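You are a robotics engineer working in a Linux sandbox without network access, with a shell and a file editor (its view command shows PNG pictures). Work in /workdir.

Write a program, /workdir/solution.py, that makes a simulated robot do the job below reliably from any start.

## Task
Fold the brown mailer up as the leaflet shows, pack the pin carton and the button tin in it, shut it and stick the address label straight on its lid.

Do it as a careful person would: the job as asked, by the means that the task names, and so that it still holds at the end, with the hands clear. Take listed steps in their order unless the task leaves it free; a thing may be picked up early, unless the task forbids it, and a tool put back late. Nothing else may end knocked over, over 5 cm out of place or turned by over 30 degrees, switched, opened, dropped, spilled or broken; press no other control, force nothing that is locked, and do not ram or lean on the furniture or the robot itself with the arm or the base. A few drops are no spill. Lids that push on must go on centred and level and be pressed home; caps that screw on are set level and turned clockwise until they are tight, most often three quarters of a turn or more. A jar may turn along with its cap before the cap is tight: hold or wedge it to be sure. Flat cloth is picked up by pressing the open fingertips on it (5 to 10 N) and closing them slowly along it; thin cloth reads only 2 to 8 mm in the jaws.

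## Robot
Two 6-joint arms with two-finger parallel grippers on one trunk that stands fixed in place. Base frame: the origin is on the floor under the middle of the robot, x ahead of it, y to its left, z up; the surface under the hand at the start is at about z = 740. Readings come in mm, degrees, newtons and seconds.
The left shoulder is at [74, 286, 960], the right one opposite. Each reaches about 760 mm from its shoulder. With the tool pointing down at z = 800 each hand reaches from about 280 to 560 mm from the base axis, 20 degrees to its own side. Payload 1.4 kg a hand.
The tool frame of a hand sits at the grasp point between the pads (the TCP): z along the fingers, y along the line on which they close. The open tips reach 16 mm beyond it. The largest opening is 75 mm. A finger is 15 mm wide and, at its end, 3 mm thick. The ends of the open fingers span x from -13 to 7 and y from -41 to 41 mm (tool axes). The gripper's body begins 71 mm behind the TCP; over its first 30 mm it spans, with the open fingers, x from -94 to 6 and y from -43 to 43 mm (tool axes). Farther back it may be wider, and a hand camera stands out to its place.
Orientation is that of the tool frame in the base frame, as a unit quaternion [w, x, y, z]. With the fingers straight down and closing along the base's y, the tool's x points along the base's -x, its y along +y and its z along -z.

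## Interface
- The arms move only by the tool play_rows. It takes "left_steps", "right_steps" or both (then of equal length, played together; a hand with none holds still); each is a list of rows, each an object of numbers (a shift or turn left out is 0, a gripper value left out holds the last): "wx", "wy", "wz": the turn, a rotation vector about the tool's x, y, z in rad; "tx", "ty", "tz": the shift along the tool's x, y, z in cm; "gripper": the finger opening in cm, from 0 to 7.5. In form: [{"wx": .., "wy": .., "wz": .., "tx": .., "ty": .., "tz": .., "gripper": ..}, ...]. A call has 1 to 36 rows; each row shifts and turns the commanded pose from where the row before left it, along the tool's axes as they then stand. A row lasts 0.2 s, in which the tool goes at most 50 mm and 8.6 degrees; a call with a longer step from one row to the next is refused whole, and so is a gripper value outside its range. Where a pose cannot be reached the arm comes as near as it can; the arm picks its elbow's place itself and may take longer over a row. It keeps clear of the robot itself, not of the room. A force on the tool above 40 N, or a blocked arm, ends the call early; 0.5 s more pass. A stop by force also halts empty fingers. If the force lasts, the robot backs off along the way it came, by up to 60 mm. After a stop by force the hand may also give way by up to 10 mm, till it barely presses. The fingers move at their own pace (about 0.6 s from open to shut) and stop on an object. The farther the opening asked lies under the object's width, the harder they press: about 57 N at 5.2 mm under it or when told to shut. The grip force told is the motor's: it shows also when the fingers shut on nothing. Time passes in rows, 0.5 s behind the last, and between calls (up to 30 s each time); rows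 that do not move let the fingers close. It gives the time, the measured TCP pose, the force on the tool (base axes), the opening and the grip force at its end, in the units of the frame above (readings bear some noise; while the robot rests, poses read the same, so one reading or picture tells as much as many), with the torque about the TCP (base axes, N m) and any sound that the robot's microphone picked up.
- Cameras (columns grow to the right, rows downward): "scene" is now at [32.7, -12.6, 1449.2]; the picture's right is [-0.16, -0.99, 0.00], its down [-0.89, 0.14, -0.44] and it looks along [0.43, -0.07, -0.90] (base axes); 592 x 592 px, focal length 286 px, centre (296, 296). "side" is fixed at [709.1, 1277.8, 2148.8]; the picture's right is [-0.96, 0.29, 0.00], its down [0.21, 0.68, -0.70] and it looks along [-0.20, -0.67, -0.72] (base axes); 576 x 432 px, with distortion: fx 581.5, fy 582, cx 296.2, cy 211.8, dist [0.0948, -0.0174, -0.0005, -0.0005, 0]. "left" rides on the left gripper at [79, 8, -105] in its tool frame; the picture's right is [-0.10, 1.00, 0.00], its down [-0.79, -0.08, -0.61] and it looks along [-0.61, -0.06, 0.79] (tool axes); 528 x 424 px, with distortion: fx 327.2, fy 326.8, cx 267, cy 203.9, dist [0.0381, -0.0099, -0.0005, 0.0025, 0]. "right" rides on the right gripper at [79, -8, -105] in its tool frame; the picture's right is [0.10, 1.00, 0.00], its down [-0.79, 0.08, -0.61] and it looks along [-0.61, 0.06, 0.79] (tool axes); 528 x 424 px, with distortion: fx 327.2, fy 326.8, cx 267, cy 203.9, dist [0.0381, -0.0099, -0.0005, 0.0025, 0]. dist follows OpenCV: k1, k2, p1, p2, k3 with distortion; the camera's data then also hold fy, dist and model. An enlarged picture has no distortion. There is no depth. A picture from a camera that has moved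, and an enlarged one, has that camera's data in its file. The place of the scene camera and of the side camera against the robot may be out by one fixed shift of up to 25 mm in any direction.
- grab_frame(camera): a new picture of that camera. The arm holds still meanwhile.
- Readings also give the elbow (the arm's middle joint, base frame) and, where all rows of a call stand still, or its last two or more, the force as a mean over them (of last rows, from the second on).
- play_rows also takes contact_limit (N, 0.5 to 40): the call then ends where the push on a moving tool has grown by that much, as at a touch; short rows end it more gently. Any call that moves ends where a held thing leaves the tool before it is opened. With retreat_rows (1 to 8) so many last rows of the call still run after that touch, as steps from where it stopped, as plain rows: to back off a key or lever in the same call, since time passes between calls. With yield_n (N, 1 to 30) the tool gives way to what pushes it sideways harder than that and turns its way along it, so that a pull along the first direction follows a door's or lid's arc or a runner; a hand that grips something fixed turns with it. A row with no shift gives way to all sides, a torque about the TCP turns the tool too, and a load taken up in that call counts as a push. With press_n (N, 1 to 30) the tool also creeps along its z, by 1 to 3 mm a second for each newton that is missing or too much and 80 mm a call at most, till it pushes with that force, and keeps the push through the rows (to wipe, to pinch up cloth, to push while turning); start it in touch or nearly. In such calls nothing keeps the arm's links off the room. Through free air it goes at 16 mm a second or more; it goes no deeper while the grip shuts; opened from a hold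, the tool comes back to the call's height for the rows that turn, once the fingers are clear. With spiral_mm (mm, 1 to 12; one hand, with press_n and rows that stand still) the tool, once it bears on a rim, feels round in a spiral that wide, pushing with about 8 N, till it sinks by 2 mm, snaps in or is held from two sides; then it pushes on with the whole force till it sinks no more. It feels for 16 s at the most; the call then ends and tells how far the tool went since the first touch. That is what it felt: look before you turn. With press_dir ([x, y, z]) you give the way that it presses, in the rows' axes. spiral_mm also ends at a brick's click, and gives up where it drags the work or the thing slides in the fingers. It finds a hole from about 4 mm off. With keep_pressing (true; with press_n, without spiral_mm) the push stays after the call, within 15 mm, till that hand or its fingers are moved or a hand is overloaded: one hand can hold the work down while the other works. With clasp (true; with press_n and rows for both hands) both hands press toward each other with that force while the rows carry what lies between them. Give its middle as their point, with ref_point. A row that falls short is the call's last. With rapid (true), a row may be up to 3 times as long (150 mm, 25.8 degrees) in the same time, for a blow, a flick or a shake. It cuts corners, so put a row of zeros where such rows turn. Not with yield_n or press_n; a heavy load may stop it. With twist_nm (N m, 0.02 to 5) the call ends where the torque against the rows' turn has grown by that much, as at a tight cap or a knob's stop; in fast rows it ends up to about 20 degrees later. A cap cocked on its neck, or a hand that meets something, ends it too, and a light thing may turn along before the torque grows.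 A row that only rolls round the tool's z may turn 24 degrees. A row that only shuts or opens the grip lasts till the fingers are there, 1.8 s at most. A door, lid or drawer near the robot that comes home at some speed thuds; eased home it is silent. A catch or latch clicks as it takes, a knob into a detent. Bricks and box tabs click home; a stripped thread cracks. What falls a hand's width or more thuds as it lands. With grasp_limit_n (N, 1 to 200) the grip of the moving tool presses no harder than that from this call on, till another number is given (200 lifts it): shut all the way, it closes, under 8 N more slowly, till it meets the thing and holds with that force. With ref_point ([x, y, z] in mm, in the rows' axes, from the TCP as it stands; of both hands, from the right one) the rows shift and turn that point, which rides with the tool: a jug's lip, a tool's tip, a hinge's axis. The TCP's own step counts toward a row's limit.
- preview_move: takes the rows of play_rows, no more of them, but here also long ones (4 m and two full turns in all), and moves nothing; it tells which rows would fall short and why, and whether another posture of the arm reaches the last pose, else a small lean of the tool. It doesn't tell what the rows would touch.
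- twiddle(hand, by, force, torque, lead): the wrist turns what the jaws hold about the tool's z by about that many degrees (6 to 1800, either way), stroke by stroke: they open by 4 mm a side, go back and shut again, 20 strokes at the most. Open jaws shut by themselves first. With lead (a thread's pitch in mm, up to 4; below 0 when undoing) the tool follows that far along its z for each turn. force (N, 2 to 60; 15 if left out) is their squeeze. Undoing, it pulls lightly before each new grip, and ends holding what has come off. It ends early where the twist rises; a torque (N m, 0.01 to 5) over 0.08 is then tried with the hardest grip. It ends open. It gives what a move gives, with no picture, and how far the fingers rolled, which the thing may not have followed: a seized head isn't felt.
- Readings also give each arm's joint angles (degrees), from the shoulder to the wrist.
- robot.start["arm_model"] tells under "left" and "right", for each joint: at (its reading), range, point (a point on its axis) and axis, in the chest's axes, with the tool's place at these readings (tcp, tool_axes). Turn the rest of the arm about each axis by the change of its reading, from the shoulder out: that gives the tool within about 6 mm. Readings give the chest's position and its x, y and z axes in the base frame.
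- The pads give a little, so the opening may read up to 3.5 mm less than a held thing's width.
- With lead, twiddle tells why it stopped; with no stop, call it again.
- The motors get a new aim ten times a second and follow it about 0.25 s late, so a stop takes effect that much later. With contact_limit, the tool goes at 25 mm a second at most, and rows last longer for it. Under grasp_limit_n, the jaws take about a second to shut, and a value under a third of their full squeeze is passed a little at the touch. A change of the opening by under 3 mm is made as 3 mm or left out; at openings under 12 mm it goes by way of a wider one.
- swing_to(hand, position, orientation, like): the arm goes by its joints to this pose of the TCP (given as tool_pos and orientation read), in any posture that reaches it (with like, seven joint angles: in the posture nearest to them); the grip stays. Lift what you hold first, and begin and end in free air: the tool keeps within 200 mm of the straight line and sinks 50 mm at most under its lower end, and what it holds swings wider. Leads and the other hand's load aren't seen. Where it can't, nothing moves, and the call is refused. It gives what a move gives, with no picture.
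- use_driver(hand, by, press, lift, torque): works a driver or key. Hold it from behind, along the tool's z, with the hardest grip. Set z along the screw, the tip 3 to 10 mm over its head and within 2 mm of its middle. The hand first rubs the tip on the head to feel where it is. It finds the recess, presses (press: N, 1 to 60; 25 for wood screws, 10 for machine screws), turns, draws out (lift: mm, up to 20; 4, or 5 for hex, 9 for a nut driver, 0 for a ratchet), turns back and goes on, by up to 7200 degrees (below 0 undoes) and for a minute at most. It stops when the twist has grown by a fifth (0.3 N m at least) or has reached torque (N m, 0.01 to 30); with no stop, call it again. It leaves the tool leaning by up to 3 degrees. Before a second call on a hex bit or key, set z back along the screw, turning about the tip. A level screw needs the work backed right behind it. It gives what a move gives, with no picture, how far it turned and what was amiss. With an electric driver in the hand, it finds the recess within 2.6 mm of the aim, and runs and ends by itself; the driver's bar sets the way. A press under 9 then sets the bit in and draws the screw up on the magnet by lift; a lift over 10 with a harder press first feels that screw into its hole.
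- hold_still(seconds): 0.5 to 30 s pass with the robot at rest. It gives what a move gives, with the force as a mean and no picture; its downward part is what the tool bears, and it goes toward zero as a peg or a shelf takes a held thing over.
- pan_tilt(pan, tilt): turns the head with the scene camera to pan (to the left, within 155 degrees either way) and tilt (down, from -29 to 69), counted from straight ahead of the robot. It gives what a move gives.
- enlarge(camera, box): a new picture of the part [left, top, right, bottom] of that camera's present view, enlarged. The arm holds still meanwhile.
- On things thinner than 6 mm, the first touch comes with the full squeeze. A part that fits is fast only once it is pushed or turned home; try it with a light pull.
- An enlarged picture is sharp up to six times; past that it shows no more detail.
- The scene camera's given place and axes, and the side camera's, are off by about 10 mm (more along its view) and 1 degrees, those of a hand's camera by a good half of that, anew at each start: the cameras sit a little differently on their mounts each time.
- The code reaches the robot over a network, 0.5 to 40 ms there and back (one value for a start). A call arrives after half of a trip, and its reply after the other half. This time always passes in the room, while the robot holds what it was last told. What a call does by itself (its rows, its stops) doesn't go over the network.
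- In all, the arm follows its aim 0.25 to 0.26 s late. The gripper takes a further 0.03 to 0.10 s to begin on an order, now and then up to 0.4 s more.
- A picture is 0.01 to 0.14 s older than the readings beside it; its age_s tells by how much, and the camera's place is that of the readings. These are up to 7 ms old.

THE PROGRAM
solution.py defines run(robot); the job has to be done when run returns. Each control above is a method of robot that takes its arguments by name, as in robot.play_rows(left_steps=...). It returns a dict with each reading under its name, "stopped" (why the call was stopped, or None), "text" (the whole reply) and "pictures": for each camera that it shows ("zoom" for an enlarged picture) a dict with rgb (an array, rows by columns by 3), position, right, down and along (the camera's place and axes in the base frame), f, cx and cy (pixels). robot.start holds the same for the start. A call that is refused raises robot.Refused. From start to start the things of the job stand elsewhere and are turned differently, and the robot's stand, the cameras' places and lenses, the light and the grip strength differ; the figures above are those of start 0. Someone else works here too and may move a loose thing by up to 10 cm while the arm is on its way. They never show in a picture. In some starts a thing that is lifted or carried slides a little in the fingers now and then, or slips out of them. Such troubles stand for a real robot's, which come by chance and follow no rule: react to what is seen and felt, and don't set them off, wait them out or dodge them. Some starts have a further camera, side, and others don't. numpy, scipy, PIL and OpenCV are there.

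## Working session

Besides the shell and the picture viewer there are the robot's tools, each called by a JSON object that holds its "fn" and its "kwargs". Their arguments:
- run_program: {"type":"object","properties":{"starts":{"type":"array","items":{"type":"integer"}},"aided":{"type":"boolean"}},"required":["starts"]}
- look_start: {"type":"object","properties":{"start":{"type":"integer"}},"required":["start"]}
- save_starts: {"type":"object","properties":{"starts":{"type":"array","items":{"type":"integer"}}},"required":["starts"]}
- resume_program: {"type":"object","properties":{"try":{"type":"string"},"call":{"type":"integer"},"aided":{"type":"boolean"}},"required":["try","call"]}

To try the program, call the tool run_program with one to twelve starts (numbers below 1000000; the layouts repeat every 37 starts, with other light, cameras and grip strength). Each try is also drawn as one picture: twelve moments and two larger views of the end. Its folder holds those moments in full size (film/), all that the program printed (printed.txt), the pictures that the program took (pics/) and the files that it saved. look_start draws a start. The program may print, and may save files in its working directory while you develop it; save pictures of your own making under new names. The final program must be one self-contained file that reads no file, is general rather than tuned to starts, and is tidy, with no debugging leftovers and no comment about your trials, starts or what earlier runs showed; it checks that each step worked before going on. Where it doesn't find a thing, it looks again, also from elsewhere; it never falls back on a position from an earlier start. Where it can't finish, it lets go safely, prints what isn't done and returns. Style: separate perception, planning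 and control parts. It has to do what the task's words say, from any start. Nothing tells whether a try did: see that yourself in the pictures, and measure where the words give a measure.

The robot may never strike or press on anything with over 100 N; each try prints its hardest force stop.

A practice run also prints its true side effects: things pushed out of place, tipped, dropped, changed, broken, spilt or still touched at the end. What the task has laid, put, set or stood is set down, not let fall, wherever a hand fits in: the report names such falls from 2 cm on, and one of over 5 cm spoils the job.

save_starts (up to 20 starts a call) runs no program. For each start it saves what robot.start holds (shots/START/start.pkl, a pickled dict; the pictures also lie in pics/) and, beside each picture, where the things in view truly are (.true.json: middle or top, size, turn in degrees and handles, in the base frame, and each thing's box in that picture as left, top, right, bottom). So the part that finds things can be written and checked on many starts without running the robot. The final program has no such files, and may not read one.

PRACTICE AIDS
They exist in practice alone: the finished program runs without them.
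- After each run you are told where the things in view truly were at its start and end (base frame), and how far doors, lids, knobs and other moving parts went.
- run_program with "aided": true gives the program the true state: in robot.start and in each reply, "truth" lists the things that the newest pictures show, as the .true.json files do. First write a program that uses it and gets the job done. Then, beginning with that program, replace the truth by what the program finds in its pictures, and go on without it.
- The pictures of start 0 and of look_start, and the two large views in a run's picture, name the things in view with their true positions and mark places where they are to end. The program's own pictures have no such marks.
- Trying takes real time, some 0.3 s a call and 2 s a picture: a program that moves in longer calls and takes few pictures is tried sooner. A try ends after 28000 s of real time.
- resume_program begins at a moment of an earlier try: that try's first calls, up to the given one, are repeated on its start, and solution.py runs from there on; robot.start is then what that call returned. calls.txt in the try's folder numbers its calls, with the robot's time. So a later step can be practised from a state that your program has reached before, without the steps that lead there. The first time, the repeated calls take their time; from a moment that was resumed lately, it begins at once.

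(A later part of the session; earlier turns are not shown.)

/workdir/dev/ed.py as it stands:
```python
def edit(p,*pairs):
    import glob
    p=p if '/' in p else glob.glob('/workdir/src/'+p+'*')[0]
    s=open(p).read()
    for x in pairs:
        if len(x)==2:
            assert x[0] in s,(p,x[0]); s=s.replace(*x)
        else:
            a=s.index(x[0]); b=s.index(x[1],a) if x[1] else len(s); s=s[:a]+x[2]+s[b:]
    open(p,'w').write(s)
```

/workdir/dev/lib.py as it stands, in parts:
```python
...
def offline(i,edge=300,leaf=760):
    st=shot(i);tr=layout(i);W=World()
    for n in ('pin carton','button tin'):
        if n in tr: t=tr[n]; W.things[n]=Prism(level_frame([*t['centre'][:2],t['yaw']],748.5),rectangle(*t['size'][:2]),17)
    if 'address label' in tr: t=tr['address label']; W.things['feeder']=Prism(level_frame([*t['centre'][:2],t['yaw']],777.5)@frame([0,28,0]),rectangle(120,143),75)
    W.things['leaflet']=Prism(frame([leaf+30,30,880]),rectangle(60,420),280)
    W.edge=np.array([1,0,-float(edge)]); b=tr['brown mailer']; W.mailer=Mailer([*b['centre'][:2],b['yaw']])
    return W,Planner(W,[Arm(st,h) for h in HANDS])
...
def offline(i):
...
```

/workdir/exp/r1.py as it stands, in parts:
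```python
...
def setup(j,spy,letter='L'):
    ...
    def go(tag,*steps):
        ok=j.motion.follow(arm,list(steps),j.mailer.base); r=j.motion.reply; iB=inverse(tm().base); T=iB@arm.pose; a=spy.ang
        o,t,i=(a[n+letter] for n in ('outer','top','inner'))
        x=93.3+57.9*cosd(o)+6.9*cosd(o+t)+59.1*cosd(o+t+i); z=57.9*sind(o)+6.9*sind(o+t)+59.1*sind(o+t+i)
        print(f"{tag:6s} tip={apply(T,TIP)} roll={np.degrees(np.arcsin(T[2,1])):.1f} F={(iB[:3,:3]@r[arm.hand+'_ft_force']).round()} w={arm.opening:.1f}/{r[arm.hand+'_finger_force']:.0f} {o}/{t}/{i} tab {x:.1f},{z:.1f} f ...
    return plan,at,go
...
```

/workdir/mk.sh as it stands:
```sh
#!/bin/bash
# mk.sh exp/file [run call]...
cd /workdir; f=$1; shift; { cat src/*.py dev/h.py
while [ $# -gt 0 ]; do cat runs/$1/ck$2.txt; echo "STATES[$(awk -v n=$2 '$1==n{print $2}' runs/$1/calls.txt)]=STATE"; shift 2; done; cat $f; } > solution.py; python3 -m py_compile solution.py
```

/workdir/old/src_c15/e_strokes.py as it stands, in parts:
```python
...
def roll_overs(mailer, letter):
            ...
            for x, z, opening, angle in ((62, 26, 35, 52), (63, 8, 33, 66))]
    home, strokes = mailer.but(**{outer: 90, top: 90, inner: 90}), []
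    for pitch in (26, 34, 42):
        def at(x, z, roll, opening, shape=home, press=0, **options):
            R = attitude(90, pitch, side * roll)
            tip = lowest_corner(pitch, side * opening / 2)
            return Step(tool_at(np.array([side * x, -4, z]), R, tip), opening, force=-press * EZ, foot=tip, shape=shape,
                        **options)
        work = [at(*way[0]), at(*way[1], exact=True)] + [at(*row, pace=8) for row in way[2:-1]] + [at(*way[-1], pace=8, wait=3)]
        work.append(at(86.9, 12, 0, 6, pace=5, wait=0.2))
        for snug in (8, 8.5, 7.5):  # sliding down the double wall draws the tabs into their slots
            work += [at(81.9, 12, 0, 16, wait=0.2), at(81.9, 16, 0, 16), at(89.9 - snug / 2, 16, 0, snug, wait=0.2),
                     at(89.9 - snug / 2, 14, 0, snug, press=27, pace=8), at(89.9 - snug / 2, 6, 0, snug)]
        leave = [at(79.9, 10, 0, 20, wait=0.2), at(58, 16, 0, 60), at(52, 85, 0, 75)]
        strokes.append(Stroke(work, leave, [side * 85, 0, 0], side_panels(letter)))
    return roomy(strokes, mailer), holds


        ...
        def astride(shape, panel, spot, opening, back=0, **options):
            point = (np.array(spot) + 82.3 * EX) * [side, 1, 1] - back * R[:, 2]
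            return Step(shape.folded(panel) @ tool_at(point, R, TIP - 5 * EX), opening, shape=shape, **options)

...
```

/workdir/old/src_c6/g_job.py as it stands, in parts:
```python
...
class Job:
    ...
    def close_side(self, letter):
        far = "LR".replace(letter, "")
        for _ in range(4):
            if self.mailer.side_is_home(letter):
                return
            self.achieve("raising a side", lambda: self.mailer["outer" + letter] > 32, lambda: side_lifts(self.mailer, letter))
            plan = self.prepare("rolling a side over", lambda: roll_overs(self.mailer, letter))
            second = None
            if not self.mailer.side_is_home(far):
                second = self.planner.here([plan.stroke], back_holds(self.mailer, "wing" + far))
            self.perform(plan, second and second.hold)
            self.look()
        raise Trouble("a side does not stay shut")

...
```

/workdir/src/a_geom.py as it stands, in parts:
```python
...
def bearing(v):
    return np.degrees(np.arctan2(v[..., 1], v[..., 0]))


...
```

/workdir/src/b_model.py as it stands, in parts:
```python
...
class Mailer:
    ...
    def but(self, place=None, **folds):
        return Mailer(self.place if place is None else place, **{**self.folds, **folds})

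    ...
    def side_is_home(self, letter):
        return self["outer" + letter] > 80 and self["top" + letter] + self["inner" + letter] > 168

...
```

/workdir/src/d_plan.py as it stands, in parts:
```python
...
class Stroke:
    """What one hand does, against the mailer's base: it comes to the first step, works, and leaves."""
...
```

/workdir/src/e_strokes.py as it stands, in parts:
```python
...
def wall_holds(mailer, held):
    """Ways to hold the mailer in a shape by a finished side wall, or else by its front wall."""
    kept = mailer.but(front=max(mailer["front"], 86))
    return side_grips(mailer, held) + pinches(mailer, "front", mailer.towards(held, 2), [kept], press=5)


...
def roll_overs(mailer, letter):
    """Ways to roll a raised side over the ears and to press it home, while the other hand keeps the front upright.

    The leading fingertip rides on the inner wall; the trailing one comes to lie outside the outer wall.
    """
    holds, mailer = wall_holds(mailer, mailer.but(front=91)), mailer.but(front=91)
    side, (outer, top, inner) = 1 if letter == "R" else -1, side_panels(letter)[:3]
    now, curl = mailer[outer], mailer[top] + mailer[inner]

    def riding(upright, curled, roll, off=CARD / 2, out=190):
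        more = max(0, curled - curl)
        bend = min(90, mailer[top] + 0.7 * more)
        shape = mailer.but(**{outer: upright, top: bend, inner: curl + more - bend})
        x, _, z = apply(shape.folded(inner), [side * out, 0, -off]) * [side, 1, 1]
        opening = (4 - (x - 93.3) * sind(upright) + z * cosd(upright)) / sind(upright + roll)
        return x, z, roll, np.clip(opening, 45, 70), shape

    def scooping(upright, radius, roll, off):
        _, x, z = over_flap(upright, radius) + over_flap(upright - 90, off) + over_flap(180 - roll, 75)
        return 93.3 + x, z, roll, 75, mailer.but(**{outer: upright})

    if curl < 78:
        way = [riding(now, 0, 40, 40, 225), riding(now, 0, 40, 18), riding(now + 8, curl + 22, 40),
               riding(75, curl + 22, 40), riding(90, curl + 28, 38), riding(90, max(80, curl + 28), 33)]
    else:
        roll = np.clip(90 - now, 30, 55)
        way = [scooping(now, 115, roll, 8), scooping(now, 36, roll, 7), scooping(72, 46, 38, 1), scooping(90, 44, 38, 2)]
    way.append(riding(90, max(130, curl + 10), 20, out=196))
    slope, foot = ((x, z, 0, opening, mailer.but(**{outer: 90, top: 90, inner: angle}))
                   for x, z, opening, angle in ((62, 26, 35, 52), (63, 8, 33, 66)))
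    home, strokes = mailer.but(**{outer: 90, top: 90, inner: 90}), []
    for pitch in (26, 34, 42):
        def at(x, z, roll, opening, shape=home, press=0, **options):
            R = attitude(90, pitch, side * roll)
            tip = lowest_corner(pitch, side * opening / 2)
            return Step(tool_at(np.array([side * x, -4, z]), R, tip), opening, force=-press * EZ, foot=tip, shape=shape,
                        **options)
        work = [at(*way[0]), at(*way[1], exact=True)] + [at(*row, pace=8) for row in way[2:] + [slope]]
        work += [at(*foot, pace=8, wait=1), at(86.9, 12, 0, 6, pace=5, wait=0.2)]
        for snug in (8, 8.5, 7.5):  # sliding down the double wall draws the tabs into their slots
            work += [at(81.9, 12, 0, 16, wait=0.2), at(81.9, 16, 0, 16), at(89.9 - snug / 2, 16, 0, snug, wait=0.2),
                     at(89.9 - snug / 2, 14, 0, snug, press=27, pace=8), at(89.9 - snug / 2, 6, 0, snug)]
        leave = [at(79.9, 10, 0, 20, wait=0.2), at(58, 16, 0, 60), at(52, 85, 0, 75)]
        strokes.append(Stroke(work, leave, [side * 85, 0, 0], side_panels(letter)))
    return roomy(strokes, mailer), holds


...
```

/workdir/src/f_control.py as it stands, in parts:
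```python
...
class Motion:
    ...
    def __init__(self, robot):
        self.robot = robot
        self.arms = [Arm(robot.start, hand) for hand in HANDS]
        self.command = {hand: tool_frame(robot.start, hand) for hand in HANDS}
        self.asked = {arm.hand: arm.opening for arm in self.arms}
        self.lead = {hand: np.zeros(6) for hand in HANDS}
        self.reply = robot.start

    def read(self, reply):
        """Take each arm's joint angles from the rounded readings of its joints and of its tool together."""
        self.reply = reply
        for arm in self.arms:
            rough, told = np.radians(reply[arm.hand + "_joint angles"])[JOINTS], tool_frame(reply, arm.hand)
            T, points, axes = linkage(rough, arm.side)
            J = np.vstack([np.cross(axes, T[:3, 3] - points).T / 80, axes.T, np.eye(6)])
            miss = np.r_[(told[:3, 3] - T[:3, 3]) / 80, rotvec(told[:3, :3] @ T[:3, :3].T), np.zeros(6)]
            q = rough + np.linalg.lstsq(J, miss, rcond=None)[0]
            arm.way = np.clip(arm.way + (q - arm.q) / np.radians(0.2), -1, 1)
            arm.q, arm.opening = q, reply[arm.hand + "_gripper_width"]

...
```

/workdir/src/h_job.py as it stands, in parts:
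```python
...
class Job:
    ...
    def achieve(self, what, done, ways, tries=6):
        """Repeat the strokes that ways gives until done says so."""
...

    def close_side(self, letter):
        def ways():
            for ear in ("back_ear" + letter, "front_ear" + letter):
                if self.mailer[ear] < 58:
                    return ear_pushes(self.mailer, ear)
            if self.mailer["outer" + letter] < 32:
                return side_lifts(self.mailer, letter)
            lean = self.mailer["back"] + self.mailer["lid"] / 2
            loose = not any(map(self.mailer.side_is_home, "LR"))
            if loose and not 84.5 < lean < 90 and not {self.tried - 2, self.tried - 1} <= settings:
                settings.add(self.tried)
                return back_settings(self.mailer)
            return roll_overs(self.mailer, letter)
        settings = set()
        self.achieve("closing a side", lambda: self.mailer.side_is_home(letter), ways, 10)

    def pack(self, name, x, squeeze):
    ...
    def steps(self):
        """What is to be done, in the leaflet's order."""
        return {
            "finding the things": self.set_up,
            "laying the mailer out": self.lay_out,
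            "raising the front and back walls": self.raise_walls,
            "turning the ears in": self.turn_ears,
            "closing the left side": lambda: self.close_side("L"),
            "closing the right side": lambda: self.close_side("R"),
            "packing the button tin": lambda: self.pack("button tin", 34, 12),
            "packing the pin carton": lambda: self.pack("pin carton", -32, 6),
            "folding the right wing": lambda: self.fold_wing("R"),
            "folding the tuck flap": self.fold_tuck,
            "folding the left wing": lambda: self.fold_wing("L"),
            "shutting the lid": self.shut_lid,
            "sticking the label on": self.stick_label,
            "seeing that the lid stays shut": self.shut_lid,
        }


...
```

```bash
cd /workdir && sed -n 76,430p src/d_plan.py
```

```text
def akin(places, place, mm):
    """Which places of the mailer lie within so many mm of a place, and within a quarter as many degrees."""
    return (norm((places - place)[:, :2]) < mm) & (abs(wrap(places[:, 2] - place[2])) < mm / 4)


def open_route(lengths, is_open):
    """The legs of the shortest route from node 0 to node 1; only legs that come into question are tested."""
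    tested = set()
    for _ in range(600):
        cost, before = dijkstra(lengths, indices=1, return_predecessors=True)
        if not np.isfinite(cost[0]):
            break
        legs = [(0, before[0])]
        while legs[-1][1] != 1:
            legs.append((legs[-1][1], before[legs[-1][1]]))
        for a, b in legs:
            if (a, b) not in tested and not is_open(a, b):
                lengths[a, b] = lengths[b, a] = 0
                break
            tested.add((a, b))
        else:
            return legs
    return None


class Planner:
    """Chooses hands, strokes, ways through free air, and places for the mailer."""

    HANDY = np.array([430, 0, -90])  # the place of the mailer that suits both hands best

    def __init__(self, world, arms):
        self.world, self.arms = world, arms
        self.random = np.random.default_rng(0)
        self.busy = set()  # the arms that hold or press on something
        self.whim = 0  # how much merit may be given up for doing a thing in another way
        self.shunned = []  # places to which the hands have failed to slide the mailer

    def other(self, arm):
        return next(each for each in self.arms if each is not arm)

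    def room(self, balls, spare=(), force=0):
        """Room of an arm's balls from the robot's body, from the arm itself and from the things beside the mailer.

        For each newton of force the arm is aimed a millimetre off, and the robot keeps that aim clear of its body.
        """
        things = [solid for name, solid in self.world.things.items() if name not in spare]
        own = norm(balls[:, Arm.HAND, None] - balls[:, None, Arm.UPPER]) - Arm.RADII[Arm.HAND, None] - 66
        return np.min([clearance(balls, things) - 6, clearance(balls, BODY) - 3 - force, own.min((1, 2))], 0)

    def path(self, arm, goal, opening, load=None):
        """Rows that take an arm through free air to the joint readings goal; load holds points of what it carries."""
        others, mailer = self.other(arm).standing, self.world.mailer

        def room(rows):
            balls = arm.balls(rows, opening)
            rooms = [self.room(balls), apart(balls, others) - 10, height(balls, Arm.WHOLE)]
            if mailer:
                rooms.append(clearance(balls, [mailer]))
            if load is not None:
                carried = np.array([apply(T, load) for T in arm.pose_at(rows)])
                rooms += [solid.distance(carried).min(1) for solid in (mailer, *self.world.things.values())]
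            return np.array(rooms), balls[:, 0]

        ends, tips = room(np.array([arm.aim, goal]))
        if ends[1, 1] < 0:
            raise Trouble(f"the {self.other(arm).hand} arm is in the way")

        def free(rows, least):
            left, tip = room(rows)
            return (left >= np.minimum(least, (ends[:, None] - 3 + 0.1 * norm(tip[:, None] - tips)).min(2))).all(0)

        if free(sweep(arm, arm.aim, goal, 15, 5), 25).all():
            return sweep(arm, arm.aim, goal)
        for least, count in ((25, 40), (18, 150), (10, 300)):
            stations = self.stations(arm, goal, count)
            nodes = np.vstack([arm.aim, goal, stations[free(stations, least)]])
            lengths = norm((nodes[:, None] - nodes) * [3, 3, 3, 1.5, 1.5, 1]) ** 1.15 + 0.2
            route = open_route(lengths, lambda a, b: free(sweep(arm, nodes[a], nodes[b], 15, 5), least).all())
            if route:
                return np.vstack([sweep(arm, nodes[a], nodes[b]) for a, b in route])
        raise Trouble(f"no free way for the {arm.hand} arm")

    def stations(self, arm, goal, count):
        """Postures by way of which an arm may go to goal."""
        ends = np.array([arm.aim, goal])
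        between_ends = arm.aim + self.random.uniform(0, 1, (count, 1)) * (goal - arm.aim)
        raised = frame(self.random.uniform([-130, -150, 0], [100, 150, 220], (count, 3))) @ arm.pose_at(between_ends)
        withdrawn = [frame(up * EZ) @ T @ frame(-back * EZ) for T in arm.pose_at(ends)
                     for up, back in ((40, 0), (100, 0), (180, 0), (0, 50), (0, 110), (70, 70))]
        rows, slack = arm.reach(np.vstack([raised, withdrawn]))
        nearby = (ends + self.random.normal(0, 0.25, (count // 2, 2, 6))).reshape(-1, 6)
        return np.vstack([rows[slack > 3], np.clip(nearby, LOW + 0.06, HIGH - 0.06), self.parked(arm)])

    @staticmethod
    def parked(arm):
        return arm.reach(frame([250, 440 * arm.side, 1010], attitude(15 * arm.side)))[0]

    def outlooks(self, arm, point, attitudes, distances):
        """Those postures in free air from which an arm's camera sees a point, and the way from the point to the camera."""
        poses = np.array([looking_at(point, R, distance) for R in attitudes for distance in distances])
        rows, slack = arm.reach(poses)
        balls, mailer = arm.balls(rows, 75), self.world.mailer
        room = np.minimum(self.room(balls), height(balls, Arm.WHOLE) - 70)
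        if mailer:
            room = np.minimum(room, clearance(balls, [mailer]))
        if self.other(arm) in self.busy:
            room = np.minimum(room, apart(balls, self.other(arm).standing) - 10)
        free = (slack > 5) & (room > 35)
        return rows[free], (poses[free] @ arm.mount)[:, :3, 3] - point

    def vantage(self, arm, aside=0):
        """The posture in which an arm's camera overlooks the mailer from the arm's own side."""
        corners = self.world.mailer.corners if self.world.mailer else np.array([[450, 0, TABLE]])
        middle = (corners.min(0) + corners.max(0)) / 2 - np.ptp(corners[:, 2]) / 8 * EZ
        attitudes = [attitude(-arm.side * heading, pitch) for heading in range(0, 111, 10) for pitch in range(5, 46, 5)]
        for share in (0, 0.4, 1):
            rows, ways = self.outlooks(arm, middle + share * ([460, 120 * arm.side, TABLE] - middle), attitudes, (360, 410, 460, 510))
            if len(rows):
                return rows[norm(ways - turn(EZ, -arm.side * (65 + aside)) @ [-330, 0, 350]).argmin()]
        raise Trouble(f"the {arm.hand} camera cannot be brought to overlook the mailer")

    def close_looks(self, arm, point, distances):
        """Postures from which an arm's camera sees a point, and for each how many degrees it looks off the vertical."""
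        attitudes = [attitude(bearing(point - arm.shoulder) + heading, pitch, roll)
                     for heading, pitch, roll in product(range(-100, 101, 20), range(-36, 37, 12), range(-30, 31, 15))]
        rows, ways = self.outlooks(arm, point, attitudes, distances)
        if not len(rows):
            raise Trouble(f"the {arm.hand} camera cannot be brought to look closely")
        return rows, np.degrees(np.arccos(unit(ways)[:, 2]))

    def looks_down(self, arm, point, distances):
        """Two unlike postures from which an arm's camera sees a point from nearly straight above."""
        rows, slants = self.close_looks(arm, point, distances)
        first = rows[(slants + 4 * norm(rows - arm.aim)).argmin()]
        return first, rows[(slants - 12 * norm(rows - first)).argmin()]

    def round_trip(self, arm, point, count):
        """Postures as unlike each other as may be, from which an arm's camera sees a point."""
        rows, slants = self.close_looks(arm, point, (280, 380))
        chosen, rows = [rows[slants.argmin()]], rows[slants < 56]
        while len(chosen) < count:
            chosen.append(rows[norm(rows[:, None] - chosen).min(1).argmax()])
        trip, chosen = [chosen[0]], chosen[1:] + [self.vantage(arm)]
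        while chosen:
            trip.append(chosen.pop(norm(chosen - trip[-1]).argmin()))
        return trip

    @staticmethod
    def slack(arm, stroke, bases):
        """Degrees that an arm keeps from its limits in a stroke, for each frame of the mailer's base."""
        rows, slack = arm.reach(bases[:, None] @ stroke.poses, exact=False)
        jumps = np.abs(np.diff(rows, axis=1)).max((1, 2)) > 1.3
        return np.where(jumps, -1, slack.min(1))

    def try_stroke(self, arm, stroke, base, margin, spare=()):
        """The arm's balls through a stroke, or None if it would run into something."""
        if (self.world.on_table(apply(base, stroke.footing)) < 8 + margin).any():
            return None
        solids = BODY + [solid for name, solid in self.world.things.items() if name not in ITEMS]
        if any((solid.distance(apply(base, stroke.swept)) < 10).any() for solid in solids):
            return None
        balls = arm.balls(arm.reach(base @ stroke.poses, exact=False)[0], stroke.openings)
        if self.room(balls, spare, stroke.forces).min() < 6 + margin or height(balls, Arm.BEHIND_FINGERS).min() < 3:
            return None
        if height(balls, Arm.WHOLE).min() < -5:
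            return None
        return balls if stroke.room(apply(inverse(base), balls), self.world.mailer) >= 1 else None

    def choose(self, strokes, holds, bases, margin=0, spare=(), arms=None):
        """The first of the bases at which one of the strokes can be done, and the best plan for it there.

        The other hand does one of the holds meanwhile, unless that is None.
        """
        def ranked(options, arms=None):
            pairs = list(product(arms or self.arms, options))
            slack = np.array([self.slack(arm, stroke, bases) for arm, stroke in pairs]).reshape(-1, len(bases))
            merit = np.array([stroke.merit + self.random.uniform(0, self.whim) for _, stroke in pairs])[:, None]
            return pairs, np.where(slack > 2.5 + margin / 4, np.minimum(slack, 20) + merit, -np.inf)

        def fitting(pairs, scores, base):
            for i in np.argsort(-scores)[:np.isfinite(scores).sum()]:
                balls = self.try_stroke(*pairs[i], base, margin, spare)
                if balls is not None:
                    yield Option(*pairs[i], balls, scores[i])

        if not strokes or holds == []:
            return None, None
        pairs, scores = ranked(strokes, arms)
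        indices = np.flatnonzero(np.isfinite(scores).any(0))
        bases, scores = bases[indices], scores[:, indices]
        helping, help_scores = ranked(holds) if holds and len(bases) else (None, None)
        for k, base in enumerate(bases):
            workers = list(islice(fitting(pairs, scores[:, k], base), 24 if holds else 1))
            if workers and not holds:
                return indices[k], Plan(workers[0].arm, workers[0].stroke, None, None)
            plan = workers and self.team(workers, list(fitting(helping, help_scores[:, k], base)), 18 + margin / 2)
            if plan:
                return indices[k], plan
        return None, None

    @staticmethod
    def team(workers, helpers, least):
        """The best plan in which a working and a holding arm keep at least so far apart."""
        best, most = None, -np.inf
        held = np.reshape([each.balls[len(each.stroke.work) - 1] for each in helpers], (-1, 1, len(Arm.RADII), 3))
        for worker in workers:
            others = np.flatnonzero([each.arm is not worker.arm for each in helpers])
            for i, rough in zip(others, apart(worker.balls[::2], held[others], Arm.FEW).min(1)):
                score = worker.score + helpers[i].score
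                if rough > least and score + min(rough, 40) > most:
                    room = apart(worker.balls, held[i]).min()
                    if room > least and score + min(room, 40) > most:
                        best, most = Plan(*worker[:2], *helpers[i][:2]), score + min(room, 40)
        return best

    def here(self, strokes, holds=None, **options):
        return self.choose(strokes, holds, self.world.mailer.base[None], **options)[1]

    def slides(self):
        """Places to which the mailer can be slid, what it costs to get there, and the place before each."""
        mailer = self.world.mailer
        axes = [np.arange(250, 620, 20), np.arange(-320, 380, 20), np.arange(0, 360, 10.0)]
        places = np.stack(np.meshgrid(*axes, indexing="ij"), -1)
        index = np.arange(places.size // 3).reshape(places.shape[:3])
        places = places.reshape(-1, 3)
        start = (norm((places - mailer.place)[:, :2]) + abs(wrap(places[:, 2] - mailer.place[2]))).argmin()

        cell, corner = 4, np.array([-100, -800, 0])
        floor = np.stack(np.meshgrid(np.arange(300), np.arange(400), 0, indexing="ij"), -1)[:, :, 0] * cell + corner
        floor = floor + (TABLE + 5) * EZ
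        free = np.min([solid.distance(floor) for solid in self.world.things.values()] + [norm(floor[..., :2]) - 60], 0)
        rim = np.vstack([apply(mailer.folded(name), np.vstack([hull, along_outline(hull, 30, 10)[0]]))
                         for name, hull in HULLS.items()])
        turned = rim @ turn(EZ, axes[2]).transpose(0, 2, 1)
        spots = (places[::len(axes[2]), None, None, :2] + turned[..., :2]).reshape(len(places), -1, 2)
        cells = np.clip(np.round((spots - corner[:2]) / cell).astype(int), 0, [299, 399])
        room = free[cells[..., 0], cells[..., 1]].min(1)
        room = np.minimum(room, np.where(rim[:, 2] > 25, spots[..., 0] - 165, 500).min(1))
        support = np.minimum(self.world.on_table(places), self.world.on_table(spots.mean(1))) - 35
        room = np.minimum(room, support)
        for place in self.shunned:
            room = np.minimum(room, np.where(akin(places, place, 45), 4, 500))
        toll = 1 + (np.maximum(30 - room, 0) / 8) ** 2 + 20 * np.maximum(4 - room, 0)

        sources, targets, costs = [], [], []
        for dx, dy, dyaw in product((-1, 0, 1), repeat=3):
            a = index[max(0, -dx):len(axes[0]) - max(0, dx), max(0, -dy):len(axes[1]) - max(0, dy)].ravel()
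            b = np.roll(index, (-dx, -dy, -dyaw), (0, 1, 2)).ravel()[a]
            sources.append(a), targets.append(b)
            costs.append(norm(np.array([20 * dx, 20 * dy, 20 * dyaw])) * (toll[a] + toll[b]) / 2)
        graph = coo_matrix((np.concatenate(costs), (np.concatenate(sources), np.concatenate(targets))))
        cost, before = dijkstra(graph.tocsr(), indices=start, return_predecessors=True)
        corners = level_frame(places, 0)[:, :2] @ np.c_[HULLS["base"], np.ones(4)].T
        steady = self.world.on_table(corners.transpose(0, 2, 1)).min(1) > 0
        return places, np.where(steady & (room > 10), cost, np.inf), before

    def route(self, strokes, holds=None, away=0, **options):
        """Places through which the mailer is slid, at least so far away, to where one of the strokes can be done."""
        places, cost, before = self.slides()
        cost = cost + 2 * np.hypot(norm(places[:, :2] - self.HANDY[:2]), 6 * wrap(places[:, 2] - self.HANDY[2]))
        cost[akin(places, self.world.mailer.place, away)] = np.inf
        order = np.argsort(cost)[:min(3000, np.isfinite(cost).sum())]
        for margin, first in product((12, 4), range(0, len(order), 200)):
            chunk = order[first:first + 200]
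            found, _ = self.choose(strokes, holds, level_frame(places[chunk], TABLE + CARD / 2), margin, **options)
            if found is not None:
                nodes = [chunk[found]]
                while before[nodes[-1]] >= 0:
                    nodes.append(before[nodes[-1]])
                route = np.vstack([self.world.mailer.place, places[nodes[-2::-1] or nodes]])
                route[:, 2] = np.unwrap(route[:, 2], period=360)
                route[1:-1] = (route[:-2] + 2 * route[1:-1] + route[2:]) / 4
                return route
        return None

    def leads(self, arm, bases):
        """Ways in which a hand's shut fingertips can stay on a spot of the mailer while that goes through some frames.

        Fingers that are pushed at the wrong slant dig in like a chisel, so they have to yield upward all the way.
        """
        (mailer, spots), leads, back = firm_spots(self.world.mailer), [], np.linalg.inv(bases)[:, None]
        for spot, aside, pitch, roll in product(spots, (0, -35, 35, -70, 70), (7, 21, 34), (0, -22, 22)):
            points = bases[:, :3] @ np.r_[spot, 1]
            poses = tool_at(points, attitude(bearing(points - arm.shoulder) + aside, pitch, roll), lowest_corner(pitch))
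            rows, slack = arm.reach(poses, exact=False)
            softness = arm.softness(rows, unit(np.gradient(points, axis=0)))
            count = leading((self.world.on_table(points) > 20) & (slack > 6) & (softness > 0.33))
            for above in (frame(4 * EZ) @ poses, hovering(poses)):
                if count > 1:
                    lifted, slack = arm.reach(above[:count], exact=False)
                    balls = arm.balls(lifted, 0)
                    against = (back[:count, :, :3, :3] @ balls[..., None])[..., 0] + back[:count, :, :3, 3]
                    free = (mailer.distances(against) - Arm.RADII)[~mailer.flat].min((0, 2), initial=50) > 8
                    count = leading(free & (slack > 6) & (self.room(balls, force=12) > 8) & (height(balls, Arm.BEHIND_FINGERS) > 30))
            if count > 1:
                merit = min(softness[:count].min(), 1) + self.random.uniform(0, self.whim / 5)
                leads.append(Lead(arm, spot, poses[:count], arm.balls(rows[:count], 0), merit))
        return leads

    def tow(self, route):
        """How one hand leads the mailer as far as it can along a route, and where that ends."""
        bases, best, score = level_frame(route, TABLE + CARD / 2), (None, None), 2
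        for arm, grip in product(self.arms, handles(self.world.mailer)):
            slack = self.slack(arm, grip, bases)
            count = leading([self.try_stroke(arm, grip, base, 0) is not None for base in bases[:leading(slack > 3)]])
            if count > 1 and count + min(slack[:count].min(), 20) / 40 > score:
                score = count + min(slack[:count].min(), 20) / 40
                best = Plan(arm, towing(grip, inverse(bases[0]) @ bases[:count]), None, None), route[count - 1]
        return best

    def drag(self, route):
        """How both hands slide the mailer as far as they can along a route, as a stroke for each, and where that ends."""
        def worth(pair, count):
            return count + min(norm(pair[0].spot - pair[1].spot), 300) / 80 + pair[0].merit + pair[1].merit

        bases, best, score = level_frame(route, TABLE + CARD / 2), None, 0
        pairs = [(pair, min(len(lead.poses) for lead in pair)) for pair in product(*(self.leads(arm, bases) for arm in self.arms))
                 if norm(pair[0].spot - pair[1].spot) > 115]
        for pair, most in sorted(pairs, key=lambda each: -worth(*each)):
            if worth(pair, most) + 0.5 <= score:
                break
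            room = apart(pair[0].balls[:most], pair[1].balls[:most])
            count = leading(room > 35 + self.whim)
            if count > 1 and worth(pair, count) + min(room[:count].min() / 200, 0.5) > score:
                best, score = (pair, count), worth(pair, count) + min(room[:count].min() / 200, 0.5)
        if best is None:
            return None, None
        pair, count = best
        return {lead.arm: dragging(inverse(bases[0]) @ lead.poses[:count]) for lead in pair}, route[count - 1]

    def fetch(self, name):
        """A plan that slides an item to where it is easier to pick up, and the shift that it makes."""
        world, item = self.world, self.world.things[name]
        rim = apply(item.T, np.vstack([item.outline, along_outline(item.outline, 20)[0]]))

        def room(shift):
            points = rim + shift
            rooms = [solid.distance(points).min() for each, solid in world.things.items() if each != name]
            return min(rooms + [world.mailer.distance(points).min(), world.on_table(points.mean(0)) - 10])

        def cost(shift):
            far = norm((item.T[:3, 3] + shift - self.arms[0].shoulder)[:2])
            return abs(far - 390) + 0.3 * norm(shift) + 2 * max(0, 50 - room(shift))

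        shifts = [length * turn(EZ, angle)[:, 0] for length in (40, 80, 120, 160) for angle in range(0, 360, 20)]
        for shift in sorted(shifts, key=cost):
            if all(room(shift * share) > min(12, room(0 * shift) - 1) for share in np.linspace(0.1, 1, 10)):
                plan = self.here(item_slides(world.mailer, item, shift), spare=[name])
                if plan:
                    return plan, shift
        raise Trouble(f"the {name} is out of reach")
```

```bash
cd /workdir && python3 - <<'E'
exec(open('dev/ed.py').read())
edit('e',("""               riding(75, curl + 22, 40), riding(90, curl + 28, 38), riding(90, max(80, curl + 28), 33)]
""","""               riding(75, curl + 22, 40, out=182), riding(90, curl + 28, 38, out=177),
               riding(90, max(58, curl + 28), 36, out=183), riding(90, max(80, curl + 28), 33, out=186)]
"""))
E
cat exp/r0.py > exp/r1.py; cat >> exp/r1.py <<'E'
def main(j,spy):
    plan,at,go=setup(j,spy); w=plan.stroke.work
    go('1',w[1]); go('2-7',*w[2:8]); go('foot',w[8],w[9])
    go('w14',at(82,12,0,14,pace=5))
    for snug,z in ((8,40),):
        go('up',at(82.9,z,0,14),at(85.9,z,0,snug,wait=.4))
        go('slide',at(85.9,z-2,0,snug,press=15,pace=8,wait=.2))
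        go('slide',at(85.9,z-2,0,snug,press=27,pace=8,wait=.2))
        go('open',at(85.9,z-12,0,snug),at(82.9,z-12,0,14,wait=.2))
E
./mk.sh exp/r1.py 124_start2 509
```

```text
(no output)
```

{"fn": "resume_program", "kwargs": {"try": "124_start2", "call": 509, "aided": true}}

```text
start 2: the program ran to its end; ended at 1368 s after 15 calls; force stops 0; side effects: pc box front is still touched; pc box left side is still touched; pc box left inner is still touched; picture: runs/127_start2/film.png
truly, at the start (base frame, mm): brown mailer middle [505.0, 186.0, 741.0], turned 172.0 degrees; pin carton middle [539.0, 428.0, 748.0], turned -164.0 degrees; brown mailer inside top [505.0, 182.0, 743.0], turned 172.0 degrees; button tin middle [403.0, 462.0, 748.0], turned 144.0 degrees; address label middle [383.0, -162.0, 815.0], turned -94.0 degrees; brown mailer right lid wing middle [379.0, 38.0, 741.0], turned to 0.0 degrees (shut 90.0, open 0.0); brown mailer right inner wall middle [321.0, 213.0, 741.0], turned to -0.0 degrees (shut 90.0, open 0.0); brown mailer right wall top middle [352.0, 209.0, 741.0], turned to -0.0 degrees (shut 90.0, open 0.0); brown mailer right front ear middle [405.0, 284.0, 741.0], turned to -0.0 degrees (shut 90.0, open 0.0); brown mailer right back ear middle [381.0, 122.0, 741.0], turned to 0.0 degrees (shut 90.0, open 0.0); brown mailer right outer wall middle [384.0, 204.0, 741.0], turned to -0.0 degrees (shut 90.0, open 0.0); brown mailer lid middle [481.0, 23.0, 741.0], turned to -0.0 degrees (shut 90.0, open 0.0); brown mailer tuck flap middle [470.0, -53.0, 741.0], turned to -0.0 degrees (shut 90.0, open 0.0); label feeder middle [423.0, -165.0, 777.0], turned -94.0 degrees; brown mailer back wall middle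 [493.0, 104.0, 741.0], turned to -0.0 degrees (shut 90.0, open 0.0); brown mailer front wall middle [518.0, 268.0, 741.0], turned to 0.0 degrees (shut 90.0, open 0.0)
truly, at the end (base frame, mm): brown mailer middle [412.0, 134.0, 742.0], turned -90.0 degrees; pin carton middle [539.0, 428.0, 748.0], turned -164.0 degrees; brown mailer inside top [416.0, 134.0, 743.0], turned -90.0 degrees; button tin middle [403.0, 462.0, 748.0], turned 144.0 degrees; address label middle [383.0, -162.0, 815.0], turned -94.0 degrees; brown mailer left inner wall middle [413.0, 217.0, 774.0], turned to 106.6 degrees (shut 90.0, open 0.0); brown mailer left outer wall middle [413.0, 228.0, 771.0], turned to 89.7 degrees (shut 90.0, open 0.0); brown mailer left wall top middle [413.0, 225.0, 801.0], turned to 64.9 degrees (shut 90.0, open 0.0); brown mailer left front ear middle [383.0, 224.0, 769.0], turned to 89.5 degrees (shut 90.0, open 0.0); brown mailer left back ear middle [444.0, 224.0, 770.0], turned to 89.5 degrees (shut 90.0, open 0.0); brown mailer front wall middle [359.0, 134.0, 770.0], turned to 91.5 degrees (shut 90.0, open 0.0); brown mailer right front ear middle [382.0, 43.0, 769.0], turned to 86.8 degrees (shut 90.0, open 0.0); brown mailer left lid wing middle [471.0, 237.0, 852.0], turned to 0.1 degrees (shut 90.0, open 0.0); brown mailer right back ear middle [443.0, 43.0, 770.0], turned to 86.6 degrees (shut 90.0, open 0.0); brown mailer back wall middle [467.0, 134.0, 771.0], turned to 87.9 degrees (shut 90.0, open 0.0); brown mailer right outer wall middle [412.0, 12.0, 742.0], turned to 0.9 degrees (shut 90.0, open 0.0)
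truly, parts that move: brown mailer right lid wing turns from 90 (shut) to 0 (open) degrees: 0 at the start, 0 to 0.7 on the way, 0.7 at the end; brown mailer right inner wall turns from 90 (shut) to 0 (open) degrees: -0 at the start, -0 to -0 on the way, -0 at the end; brown mailer right wall top turns from 90 (shut) to 0 (open) degrees: -0 at the start, -0 to 0.6 on the way, 0.6 at the end; brown mailer right front ear turns from 90 (shut) to 0 (open) degrees: -0 at the start, -0 to 86.8 on the way, 86.8 at the end; brown mailer right back ear turns from 90 (shut) to 0 (open) degrees: 0 at the start, 0 to 86.6 on the way, 86.6 at the end; brown mailer right outer wall turns from 90 (shut) to 0 (open) degrees: -0 at the start, -0 to 1.2 on the way, 0.9 at the end; brown mailer lid turns from 90 (shut) to 0 (open) degrees: -0 at the start, -0.3 to -0 on the way, -0.3 at the end; brown mailer tuck flap turns from 90 (shut) to 0 (open) degrees: -0 at the start, -0 to 0.1 on the way, 0.1 at the end
pitch 25.999999999999996
1      tip=[-190.3   -3.2   46.9] roll=-40.0 F=[-2.  4. -3.] w=45.0/0 46.3/1.2/1.2 tab 177.0,91.3 f91 b88  
2-7    tip=[-77.   -1.3  32.9] roll=-21.1 F=[-1. -1.  5.] w=45.0/0 89.8/69.8/57.6 tab 40.0,24.6 f92 b88  
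foot   tip=[-79.4  -1.5  12.7] roll=-0.5 F=[-0. -2.  3.] w=32.6/0 88.1/77.4/78.7 tab 62.8,6.4 f91 b88  
w14    tip=[-88.1  -1.   13.4] roll=-0.2 F=[ 1.  3. -5.] w=12.8/3 89.7/69.6/106.4 tab 82.7,1.4 f92 b88  
up     tip=[-88.   -3.   40.7] roll=0.3 F=[ 0.  1. -2.] w=9.1/7 90.1/67.3/112.4 tab 86.6,1.5 f92 b88  
slide  tip=[-88.6  -6.6  35.4] roll=0.7 F=[-0.  2.  8.] w=9.1/7 90.1/67.4/112.5 tab 86.8,1.4 f92 b88  
slide  tip=[-89.6 -11.4  30.2] roll=0.9 F=[ 1.  5. 11.] w=9.3/8 90.1/67.5/112.5 tab 86.9,1.4 f92 b88  
open   tip=[-87.2  -1.3  30.7] roll=-0.0 F=[-1. -3.  2.] w=14.4/1 89.7/64.9/106.6 tab 78.3,2.5 f92 b88  
real 98 cpu 1
```

```bash
cd /workdir && python3 - <<'E'
exec(open('dev/ed.py').read())
edit('e',("""               riding(75, curl + 22, 40, out=182), riding(90, curl + 28, 38, out=177),
               riding(90, max(58, curl + 28), 36, out=183), riding(90, max(80, curl + 28), 33, out=186)]
""","""               riding(75, curl + 22, 40), riding(90, curl + 28, 38), riding(90, max(80, curl + 28), 33)]
"""),("""comes to lie outside the outer wall.
    \"\"\"
    holds, mailer = wall_holds(mailer, mailer.but(front=91)), mailer.but(front=91)
""","""comes to lie outside the outer wall.
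    A front wall that leant inward would bar the side's top with its corner.
    \"\"\"
    upright = mailer.but(front=88.5)
    holds, mailer = wall_holds(mailer, upright), upright
"""))
E
cat exp/r0.py > exp/r1.py; sed -i "s/f{a\['front'\]:.0f} b{a\['back'\]:.0f}/f{a['front']} b{a['back']}/" exp/r1.py; cat >> exp/r1.py <<'E'
def main(j,spy):
    plan,at,go=setup(j,spy); w=plan.stroke.work
    go('1',w[1]); go('2-7',*w[2:7]); go('foot',w[7],w[8])
    go('w6',w[9])
    for k in (10,15):
        go('open',w[k]); go('shut',*w[k+1:k+3]); go('slide',w[k+3]); go('rel',w[k+4])
E
./mk.sh exp/r1.py 124_start2 509
```

```text
(no output)
```

{"fn": "resume_program", "kwargs": {"try": "124_start2", "call": 509, "aided": true}}

```text
start 2: the program ran to its end; ended at 1379 s after 20 calls; force stops 0; side effects: pc box is still touched; pc box front is still touched; pc box left side is still touched; pc box left inner is still touched; picture: runs/128_start2/film.png
truly, at the start (base frame, mm): brown mailer middle [505.0, 186.0, 741.0], turned 172.0 degrees; pin carton middle [539.0, 428.0, 748.0], turned -164.0 degrees; brown mailer inside top [505.0, 182.0, 743.0], turned 172.0 degrees; button tin middle [403.0, 462.0, 748.0], turned 144.0 degrees; address label middle [383.0, -162.0, 815.0], turned -94.0 degrees; brown mailer right lid wing middle [379.0, 38.0, 741.0], turned to 0.0 degrees (shut 90.0, open 0.0); brown mailer right inner wall middle [321.0, 213.0, 741.0], turned to -0.0 degrees (shut 90.0, open 0.0); brown mailer right wall top middle [352.0, 209.0, 741.0], turned to -0.0 degrees (shut 90.0, open 0.0); brown mailer right front ear middle [405.0, 284.0, 741.0], turned to -0.0 degrees (shut 90.0, open 0.0); brown mailer right back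 ear middle [381.0, 122.0, 741.0], turned to 0.0 degrees (shut 90.0, open 0.0); brown mailer right outer wall middle [384.0, 204.0, 741.0], turned to -0.0 degrees (shut 90.0, open 0.0); brown mailer lid middle [481.0, 23.0, 741.0], turned to -0.0 degrees (shut 90.0, open 0.0); brown mailer tuck flap middle [470.0, -53.0, 741.0], turned to -0.0 degrees (shut 90.0, open 0.0); label feeder middle [423.0, -165.0, 777.0], turned -94.0 degrees; brown mailer back wall middle [493.0, 104.0, 741.0], turned to -0.0 degrees (shut 90.0, open 0.0); brown mailer front wall middle [518.0, 268.0, 741.0], turned to 0.0 degrees (shut 90.0, open 0.0)
truly, at the end (base frame, mm): brown mailer middle [410.0, 134.0, 741.0], turned -91.0 degrees; pin carton middle [539.0, 428.0, 748.0], turned -164.0 degrees; brown mailer inside top [414.0, 134.0, 743.0], turned -91.0 degrees; button tin middle [403.0, 462.0, 748.0], turned 144.0 degrees; address label middle [383.0, -162.0, 815.0], turned -94.0 degrees; brown mailer left outer wall middle [410.0, 227.0, 771.0], turned to 89.9 degrees (shut 90.0, open 0.0); brown mailer left inner wall middle [410.0, 220.0, 772.0], turned to 99.5 degrees (shut 90.0, open 0.0); brown mailer left front ear middle [380.0, 224.0, 769.0], turned to 89.5 degrees (shut 90.0, open 0.0); brown mailer left wall top middle [410.0, 223.0, 800.0], turned to 80.9 degrees (shut 90.0, open 0.0); brown mailer left back ear middle [442.0, 223.0, 770.0], turned to 89.5 degrees (shut 90.0, open 0.0); brown mailer front wall middle [356.0, 134.0, 770.0], turned to 90.6 degrees (shut 90.0, open 0.0); brown mailer right front ear middle [379.0, 43.0, 769.0], turned to 86.8 degrees (shut 90.0, open 0.0); brown mailer right back ear middle [440.0, 42.0, 770.0], turned to 86.6 degrees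 (shut 90.0, open 0.0); brown mailer right outer wall middle [408.0, 11.0, 742.0], turned to 0.5 degrees (shut 90.0, open 0.0); brown mailer back wall middle [464.0, 133.0, 771.0], turned to 88.3 degrees (shut 90.0, open 0.0); brown mailer left lid wing middle [468.0, 236.0, 853.0], turned to 0.1 degrees (shut 90.0, open 0.0)
truly, parts that move: brown mailer right lid wing turns from 90 (shut) to 0 (open) degrees: 0 at the start, 0 to 0.7 on the way, 0.7 at the end; brown mailer right inner wall turns from 90 (shut) to 0 (open) degrees: -0 at the start, -0 to -0 on the way, -0 at the end; brown mailer right wall top turns from 90 (shut) to 0 (open) degrees: -0 at the start, -0 to 0.6 on the way, 0.6 at the end; brown mailer right front ear turns from 90 (shut) to 0 (open) degrees: -0 at the start, -0 to 86.8 on the way, 86.8 at the end; brown mailer right back ear turns from 90 (shut) to 0 (open) degrees: 0 at the start, 0 to 86.6 on the way, 86.6 at the end; brown mailer right outer wall turns from 90 (shut) to 0 (open) degrees: -0 at the start, -0 to 0.7 on the way, 0.5 at the end; brown mailer lid turns from 90 (shut) to 0 (open) degrees: -0 at the start, -0.3 to -0 on the way, -0.3 at the end; brown mailer tuck flap turns from 90 (shut) to 0 (open) degrees: -0 at the start, -0 to 0.1 on the way, 0.1 at the end
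pitch 34.00000000000001
1      tip=[-190.3   -4.6   47.1] roll=-40.3 F=[-3.  1. -2.] w=45.0/0 46.2/1.2/1.2 tab 177.1,91.2 f89.0 b88.2  
2-7    tip=[-75.7   1.6  34.2] roll=-21.4 F=[ 0. -1.  5.] w=45.0/0 90.4/99.5/21.0 tab 35.4,26.4 f89.0 b87.9  
foot   tip=[-79.2   3.9  13.8] roll=-0.3 F=[-0.  0.  5.] w=31.7/0 90.3/99.1/56.4 tab 62.0,2.9 f89.1 b87.9  
w6     tip=[-89.9   3.1  15.4] roll=0.1 F=[ 0.  1. -6.] w=8.6/28 89.9/70.9/109.2 tab 86.9,1.1 f89.5 b87.0  
open   tip=[-89.6   0.5  14.7] roll=-0.3 F=[ 1.  3. -3.] w=16.6/0 89.8/69.6/109.0 tab 85.4,1.3 f89.5 b87.0  
shut   tip=[-89.1   1.5  19.7] roll=-0.2 F=[-0. -1. -0.] w=9.1/10 90.0/70.4/109.6 tab 86.8,1.1 f89.5 b86.8  
slide  tip=[-91.1  -7.3   8.3] roll=0.3 F=[ 2.  5. 15.] w=9.4/11 89.8/80.4/100.0 tab 86.9,-0.0 f89.6 b87.7 CLICK 
rel    tip=[-90.3   1.6   9.9] roll=0.1 F=[-2. -9. 15.] w=9.4/11 90.0/80.4/100.0 tab 86.9,-0.0 f89.9 b87.9  
open   tip=[-89.7   4.6  13.4] roll=0.2 F=[-0.  1. -4.] w=16.2/0 89.6/80.4/98.8 tab 85.7,0.0 f90.0 b88.0  
shut   tip=[-89.8   5.6  18.4] roll=0.2 F=[-0.  1. -0.] w=9.4/6 89.7/80.6/99.8 tab 86.9,-0.0 f90.0 b88.0  
slide  tip=[-91.4 -10.7   2.6] roll=0.6 F=[ 3.  8. 10.] w=9.4/6 90.3/80.9/99.5 tab 86.9,-0.1 f90.7 b88.3  
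rel    tip=[-89.4  -5.5   6.1] roll=0.3 F=[-2. -9. 16.] w=9.3/6 89.9/80.9/99.5 tab 86.9,-0.1 f90.6 b88.3  
real 132 cpu 1
```

```bash
cd /workdir && python3 - <<'E'
exec(open('dev/ed.py').read())
edit('e',("mailer.but(front=88.5)","mailer.but(front=87.5)"),
("""    way.append(riding(90, max(130, curl + 10), 20, out=196))
    slope, foot = ((x, z, 0, opening, mailer.but(**{outer: 90, top: 90, inner: angle}))
                   for x, z, opening, angle in ((62, 26, 35, 52), (63, 8, 33, 66)))
    home, strokes = mailer.but(**{outer: 90, top: 90, inner: 90}), []
""","""    way += [riding(90, max(130, curl + 10), 20, out=196), astride(62, 26, 35, 52), astride(63, 8, 33, 66)]
    if mailer.side_is_home(letter):  # it may stand with its tabs beside their slots
        way = [astride(68, z, 40, 90) for z in (100, 70, 10)]
    home, strokes = mailer.but(**{outer: 90, top: 90, inner: 90}), []
"""),
("""    if curl < 78:
""","""    def astride(x, z, opening, angle):
        return x, z, 0, opening, mailer.but(**{outer: 90, top: 90, inner: angle})

    if curl < 78:
"""),
("""for row in way[2:] + [slope]]
        work += [at(*foot, pace=8""","""for row in way[2:-1]]
        work += [at(*way[-1], pace=8"""),
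("""        for snug in (8, 8.5, 7.5):  # sliding down the double wall draws the tabs into their slots
            work += [at(81.9, 12, 0, 16, wait=0.2), at(81.9, 16, 0, 16), at(89.9 - snug / 2, 16, 0, snug, wait=0.2),
                     at(89.9 - snug / 2, 14, 0, snug, press=27, pace=8), at(89.9 - snug / 2, 6, 0, snug)]
""","""        for z, snug in ((16, 8), (36, 8), (16, 7.5)):  # sliding down the double wall draws the tabs into their slots
            x = 89.9 - snug / 2
            work += [at(81.9, z - 4, 0, 16, wait=0.2), at(81.9, z, 0, 16), at(x, z, 0, snug, wait=0.2),
                     at(x, z - 2, 0, snug, press=27, pace=8), at(x, z - 10, 0, snug)]
"""))
E
python3 - <<'E'
import re
p='/workdir/src/e_strokes.py'; s=open(p).read()
old=s[s.index("        work += [at(*way[-1], pace=8"):s.index("        strokes.append(Stroke(work, leave, [side * 85")]
new='''        work += [at(*way[-1], pace=8, wait=1), at(86.9, 12, 0, 6, pace=5, wait=0.2), at(81.9, 12, 0, 16, wait=0.2)]
        for z, snug in ((16, 8), (36, 8), (16, 7.5)):  # sliding down the double wall draws the tabs into their slots
            x = 89.9 - snug / 2
            work += [at(81.9, z, 0, 16), at(x, z, 0, snug, wait=0.2), at(x, z - 2, 0, snug, press=27, pace=8),
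                     at(x, z - 10, 0, snug), at(81.9, z - 5, 0, 16, wait=0.2)]
        leave = [at(58, 16, 0, 60), at(52, 85, 0, 75)]
'''
open(p,'w').write(s.replace(old,new))
exec(open('/workdir/dev/ed.py').read())
edit('f',("""        self.reply = robot.start

""","""        self.reply = robot.start
        self.clicks = 0  # how many the microphone has picked up

"""),("""        self.reply = reply
""","""        self.reply = reply
        self.clicks += reply["text"].count("click")
"""))
edit('h',("""    def close_side(self, letter):
        def ways():
""","""    def close_sides(self):
        for letter in "LRLR":
            if not self.mailer.side_is_home(letter):
                self.close_side(letter)

    def close_side(self, letter):
        \"\"\"A side that looks closed, but whose tabs were not heard to click, is pressed twice more.\"\"\"
        def done():
            return self.mailer.side_is_home(letter) and (self.motion.clicks > clicks or len(pressings) > 1)

        def ways():
"""),("""            return roll_overs(self.mailer, letter)
        settings = set()
        self.achieve("closing a side", lambda: self.mailer.side_is_home(letter), ways, 10)
""","""            if self.mailer.side_is_home(letter):
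                pressings.add(self.tried)
            return roll_overs(self.mailer, letter)
        settings, pressings, clicks = set(), set(), self.motion.clicks
        self.achieve("closing a side", done, ways, 10)
"""),("""            "closing the left side": lambda: self.close_side("L"),
            "closing the right side": lambda: self.close_side("R"),
""","""            "closing the sides": self.close_sides,
"""))
E
cd /workdir; grep -n "click" runs/124_start1/trace.txt | head -3; sed -n 1,200p dev/lib.py | grep -n "^def \|^class " ; python3 - <<'E'
exec(open('/workdir/dev/lib.py').read())
W,P=offline(13)
for k,v in W.things.items(): print(k,v.T[:3,3].round(),round(bearing(v.T[:3,0])))
print(W.edge,pickle.load(open('/tmp/fail13.pkl','rb'))[0])
E
```

```text
381:   ! 562 ['heard: click, click']
433:   ! 624 ['heard: click, click']
4:def layout(i):
10:def shot(i): return pickle.load(open(f'/workdir/shots/{i}/start.pkl','rb'))
11:def offline(i,edge=300,leaf=760):
19:def settle_plan(W,P,ways,say=True):
29:def selfcheck(st,m):
36:def reachmap(P,S,arm=1,rs=range(300,640,40),step=15):
41:def load_ck(run,n):
47:def placemap(P,S,H=None,xs=(380,440,500,560),ys=(-80,0,80),step=20,margin=0):
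58:def chk(P,S,H=None): p=P.here(S,H); print(len(S),H and len(H),P.here(S) is not None,p and (p.arm.hand,p.stroke.poses[2][:3,2]),p and p.hold and p.hold.poses[2][:3,2:].T.ravel()); return p
59:def pairs(P,S,H):
68:def pm(P,S,H=None,xs=(400,440,480),ys=(-60,0,60),tag=''):
73:def load_views(path):
78:def draw(v,m=None,w=None,text='',polys=()):
85:def sheet(ims,cols,out='/tmp/m.png'):
89:def offline(i):
101:def topview(W,ms=(),text=''):
109:class Log:
leaflet [660. -84. 846.] 0
pin carton [402. 407. 748.] -98
button tin [505. 366. 748.] -120
feeder [ 458. -160.  778.] -101
[   1.    0. -182.] [370.4 240.7 -50.5]
```

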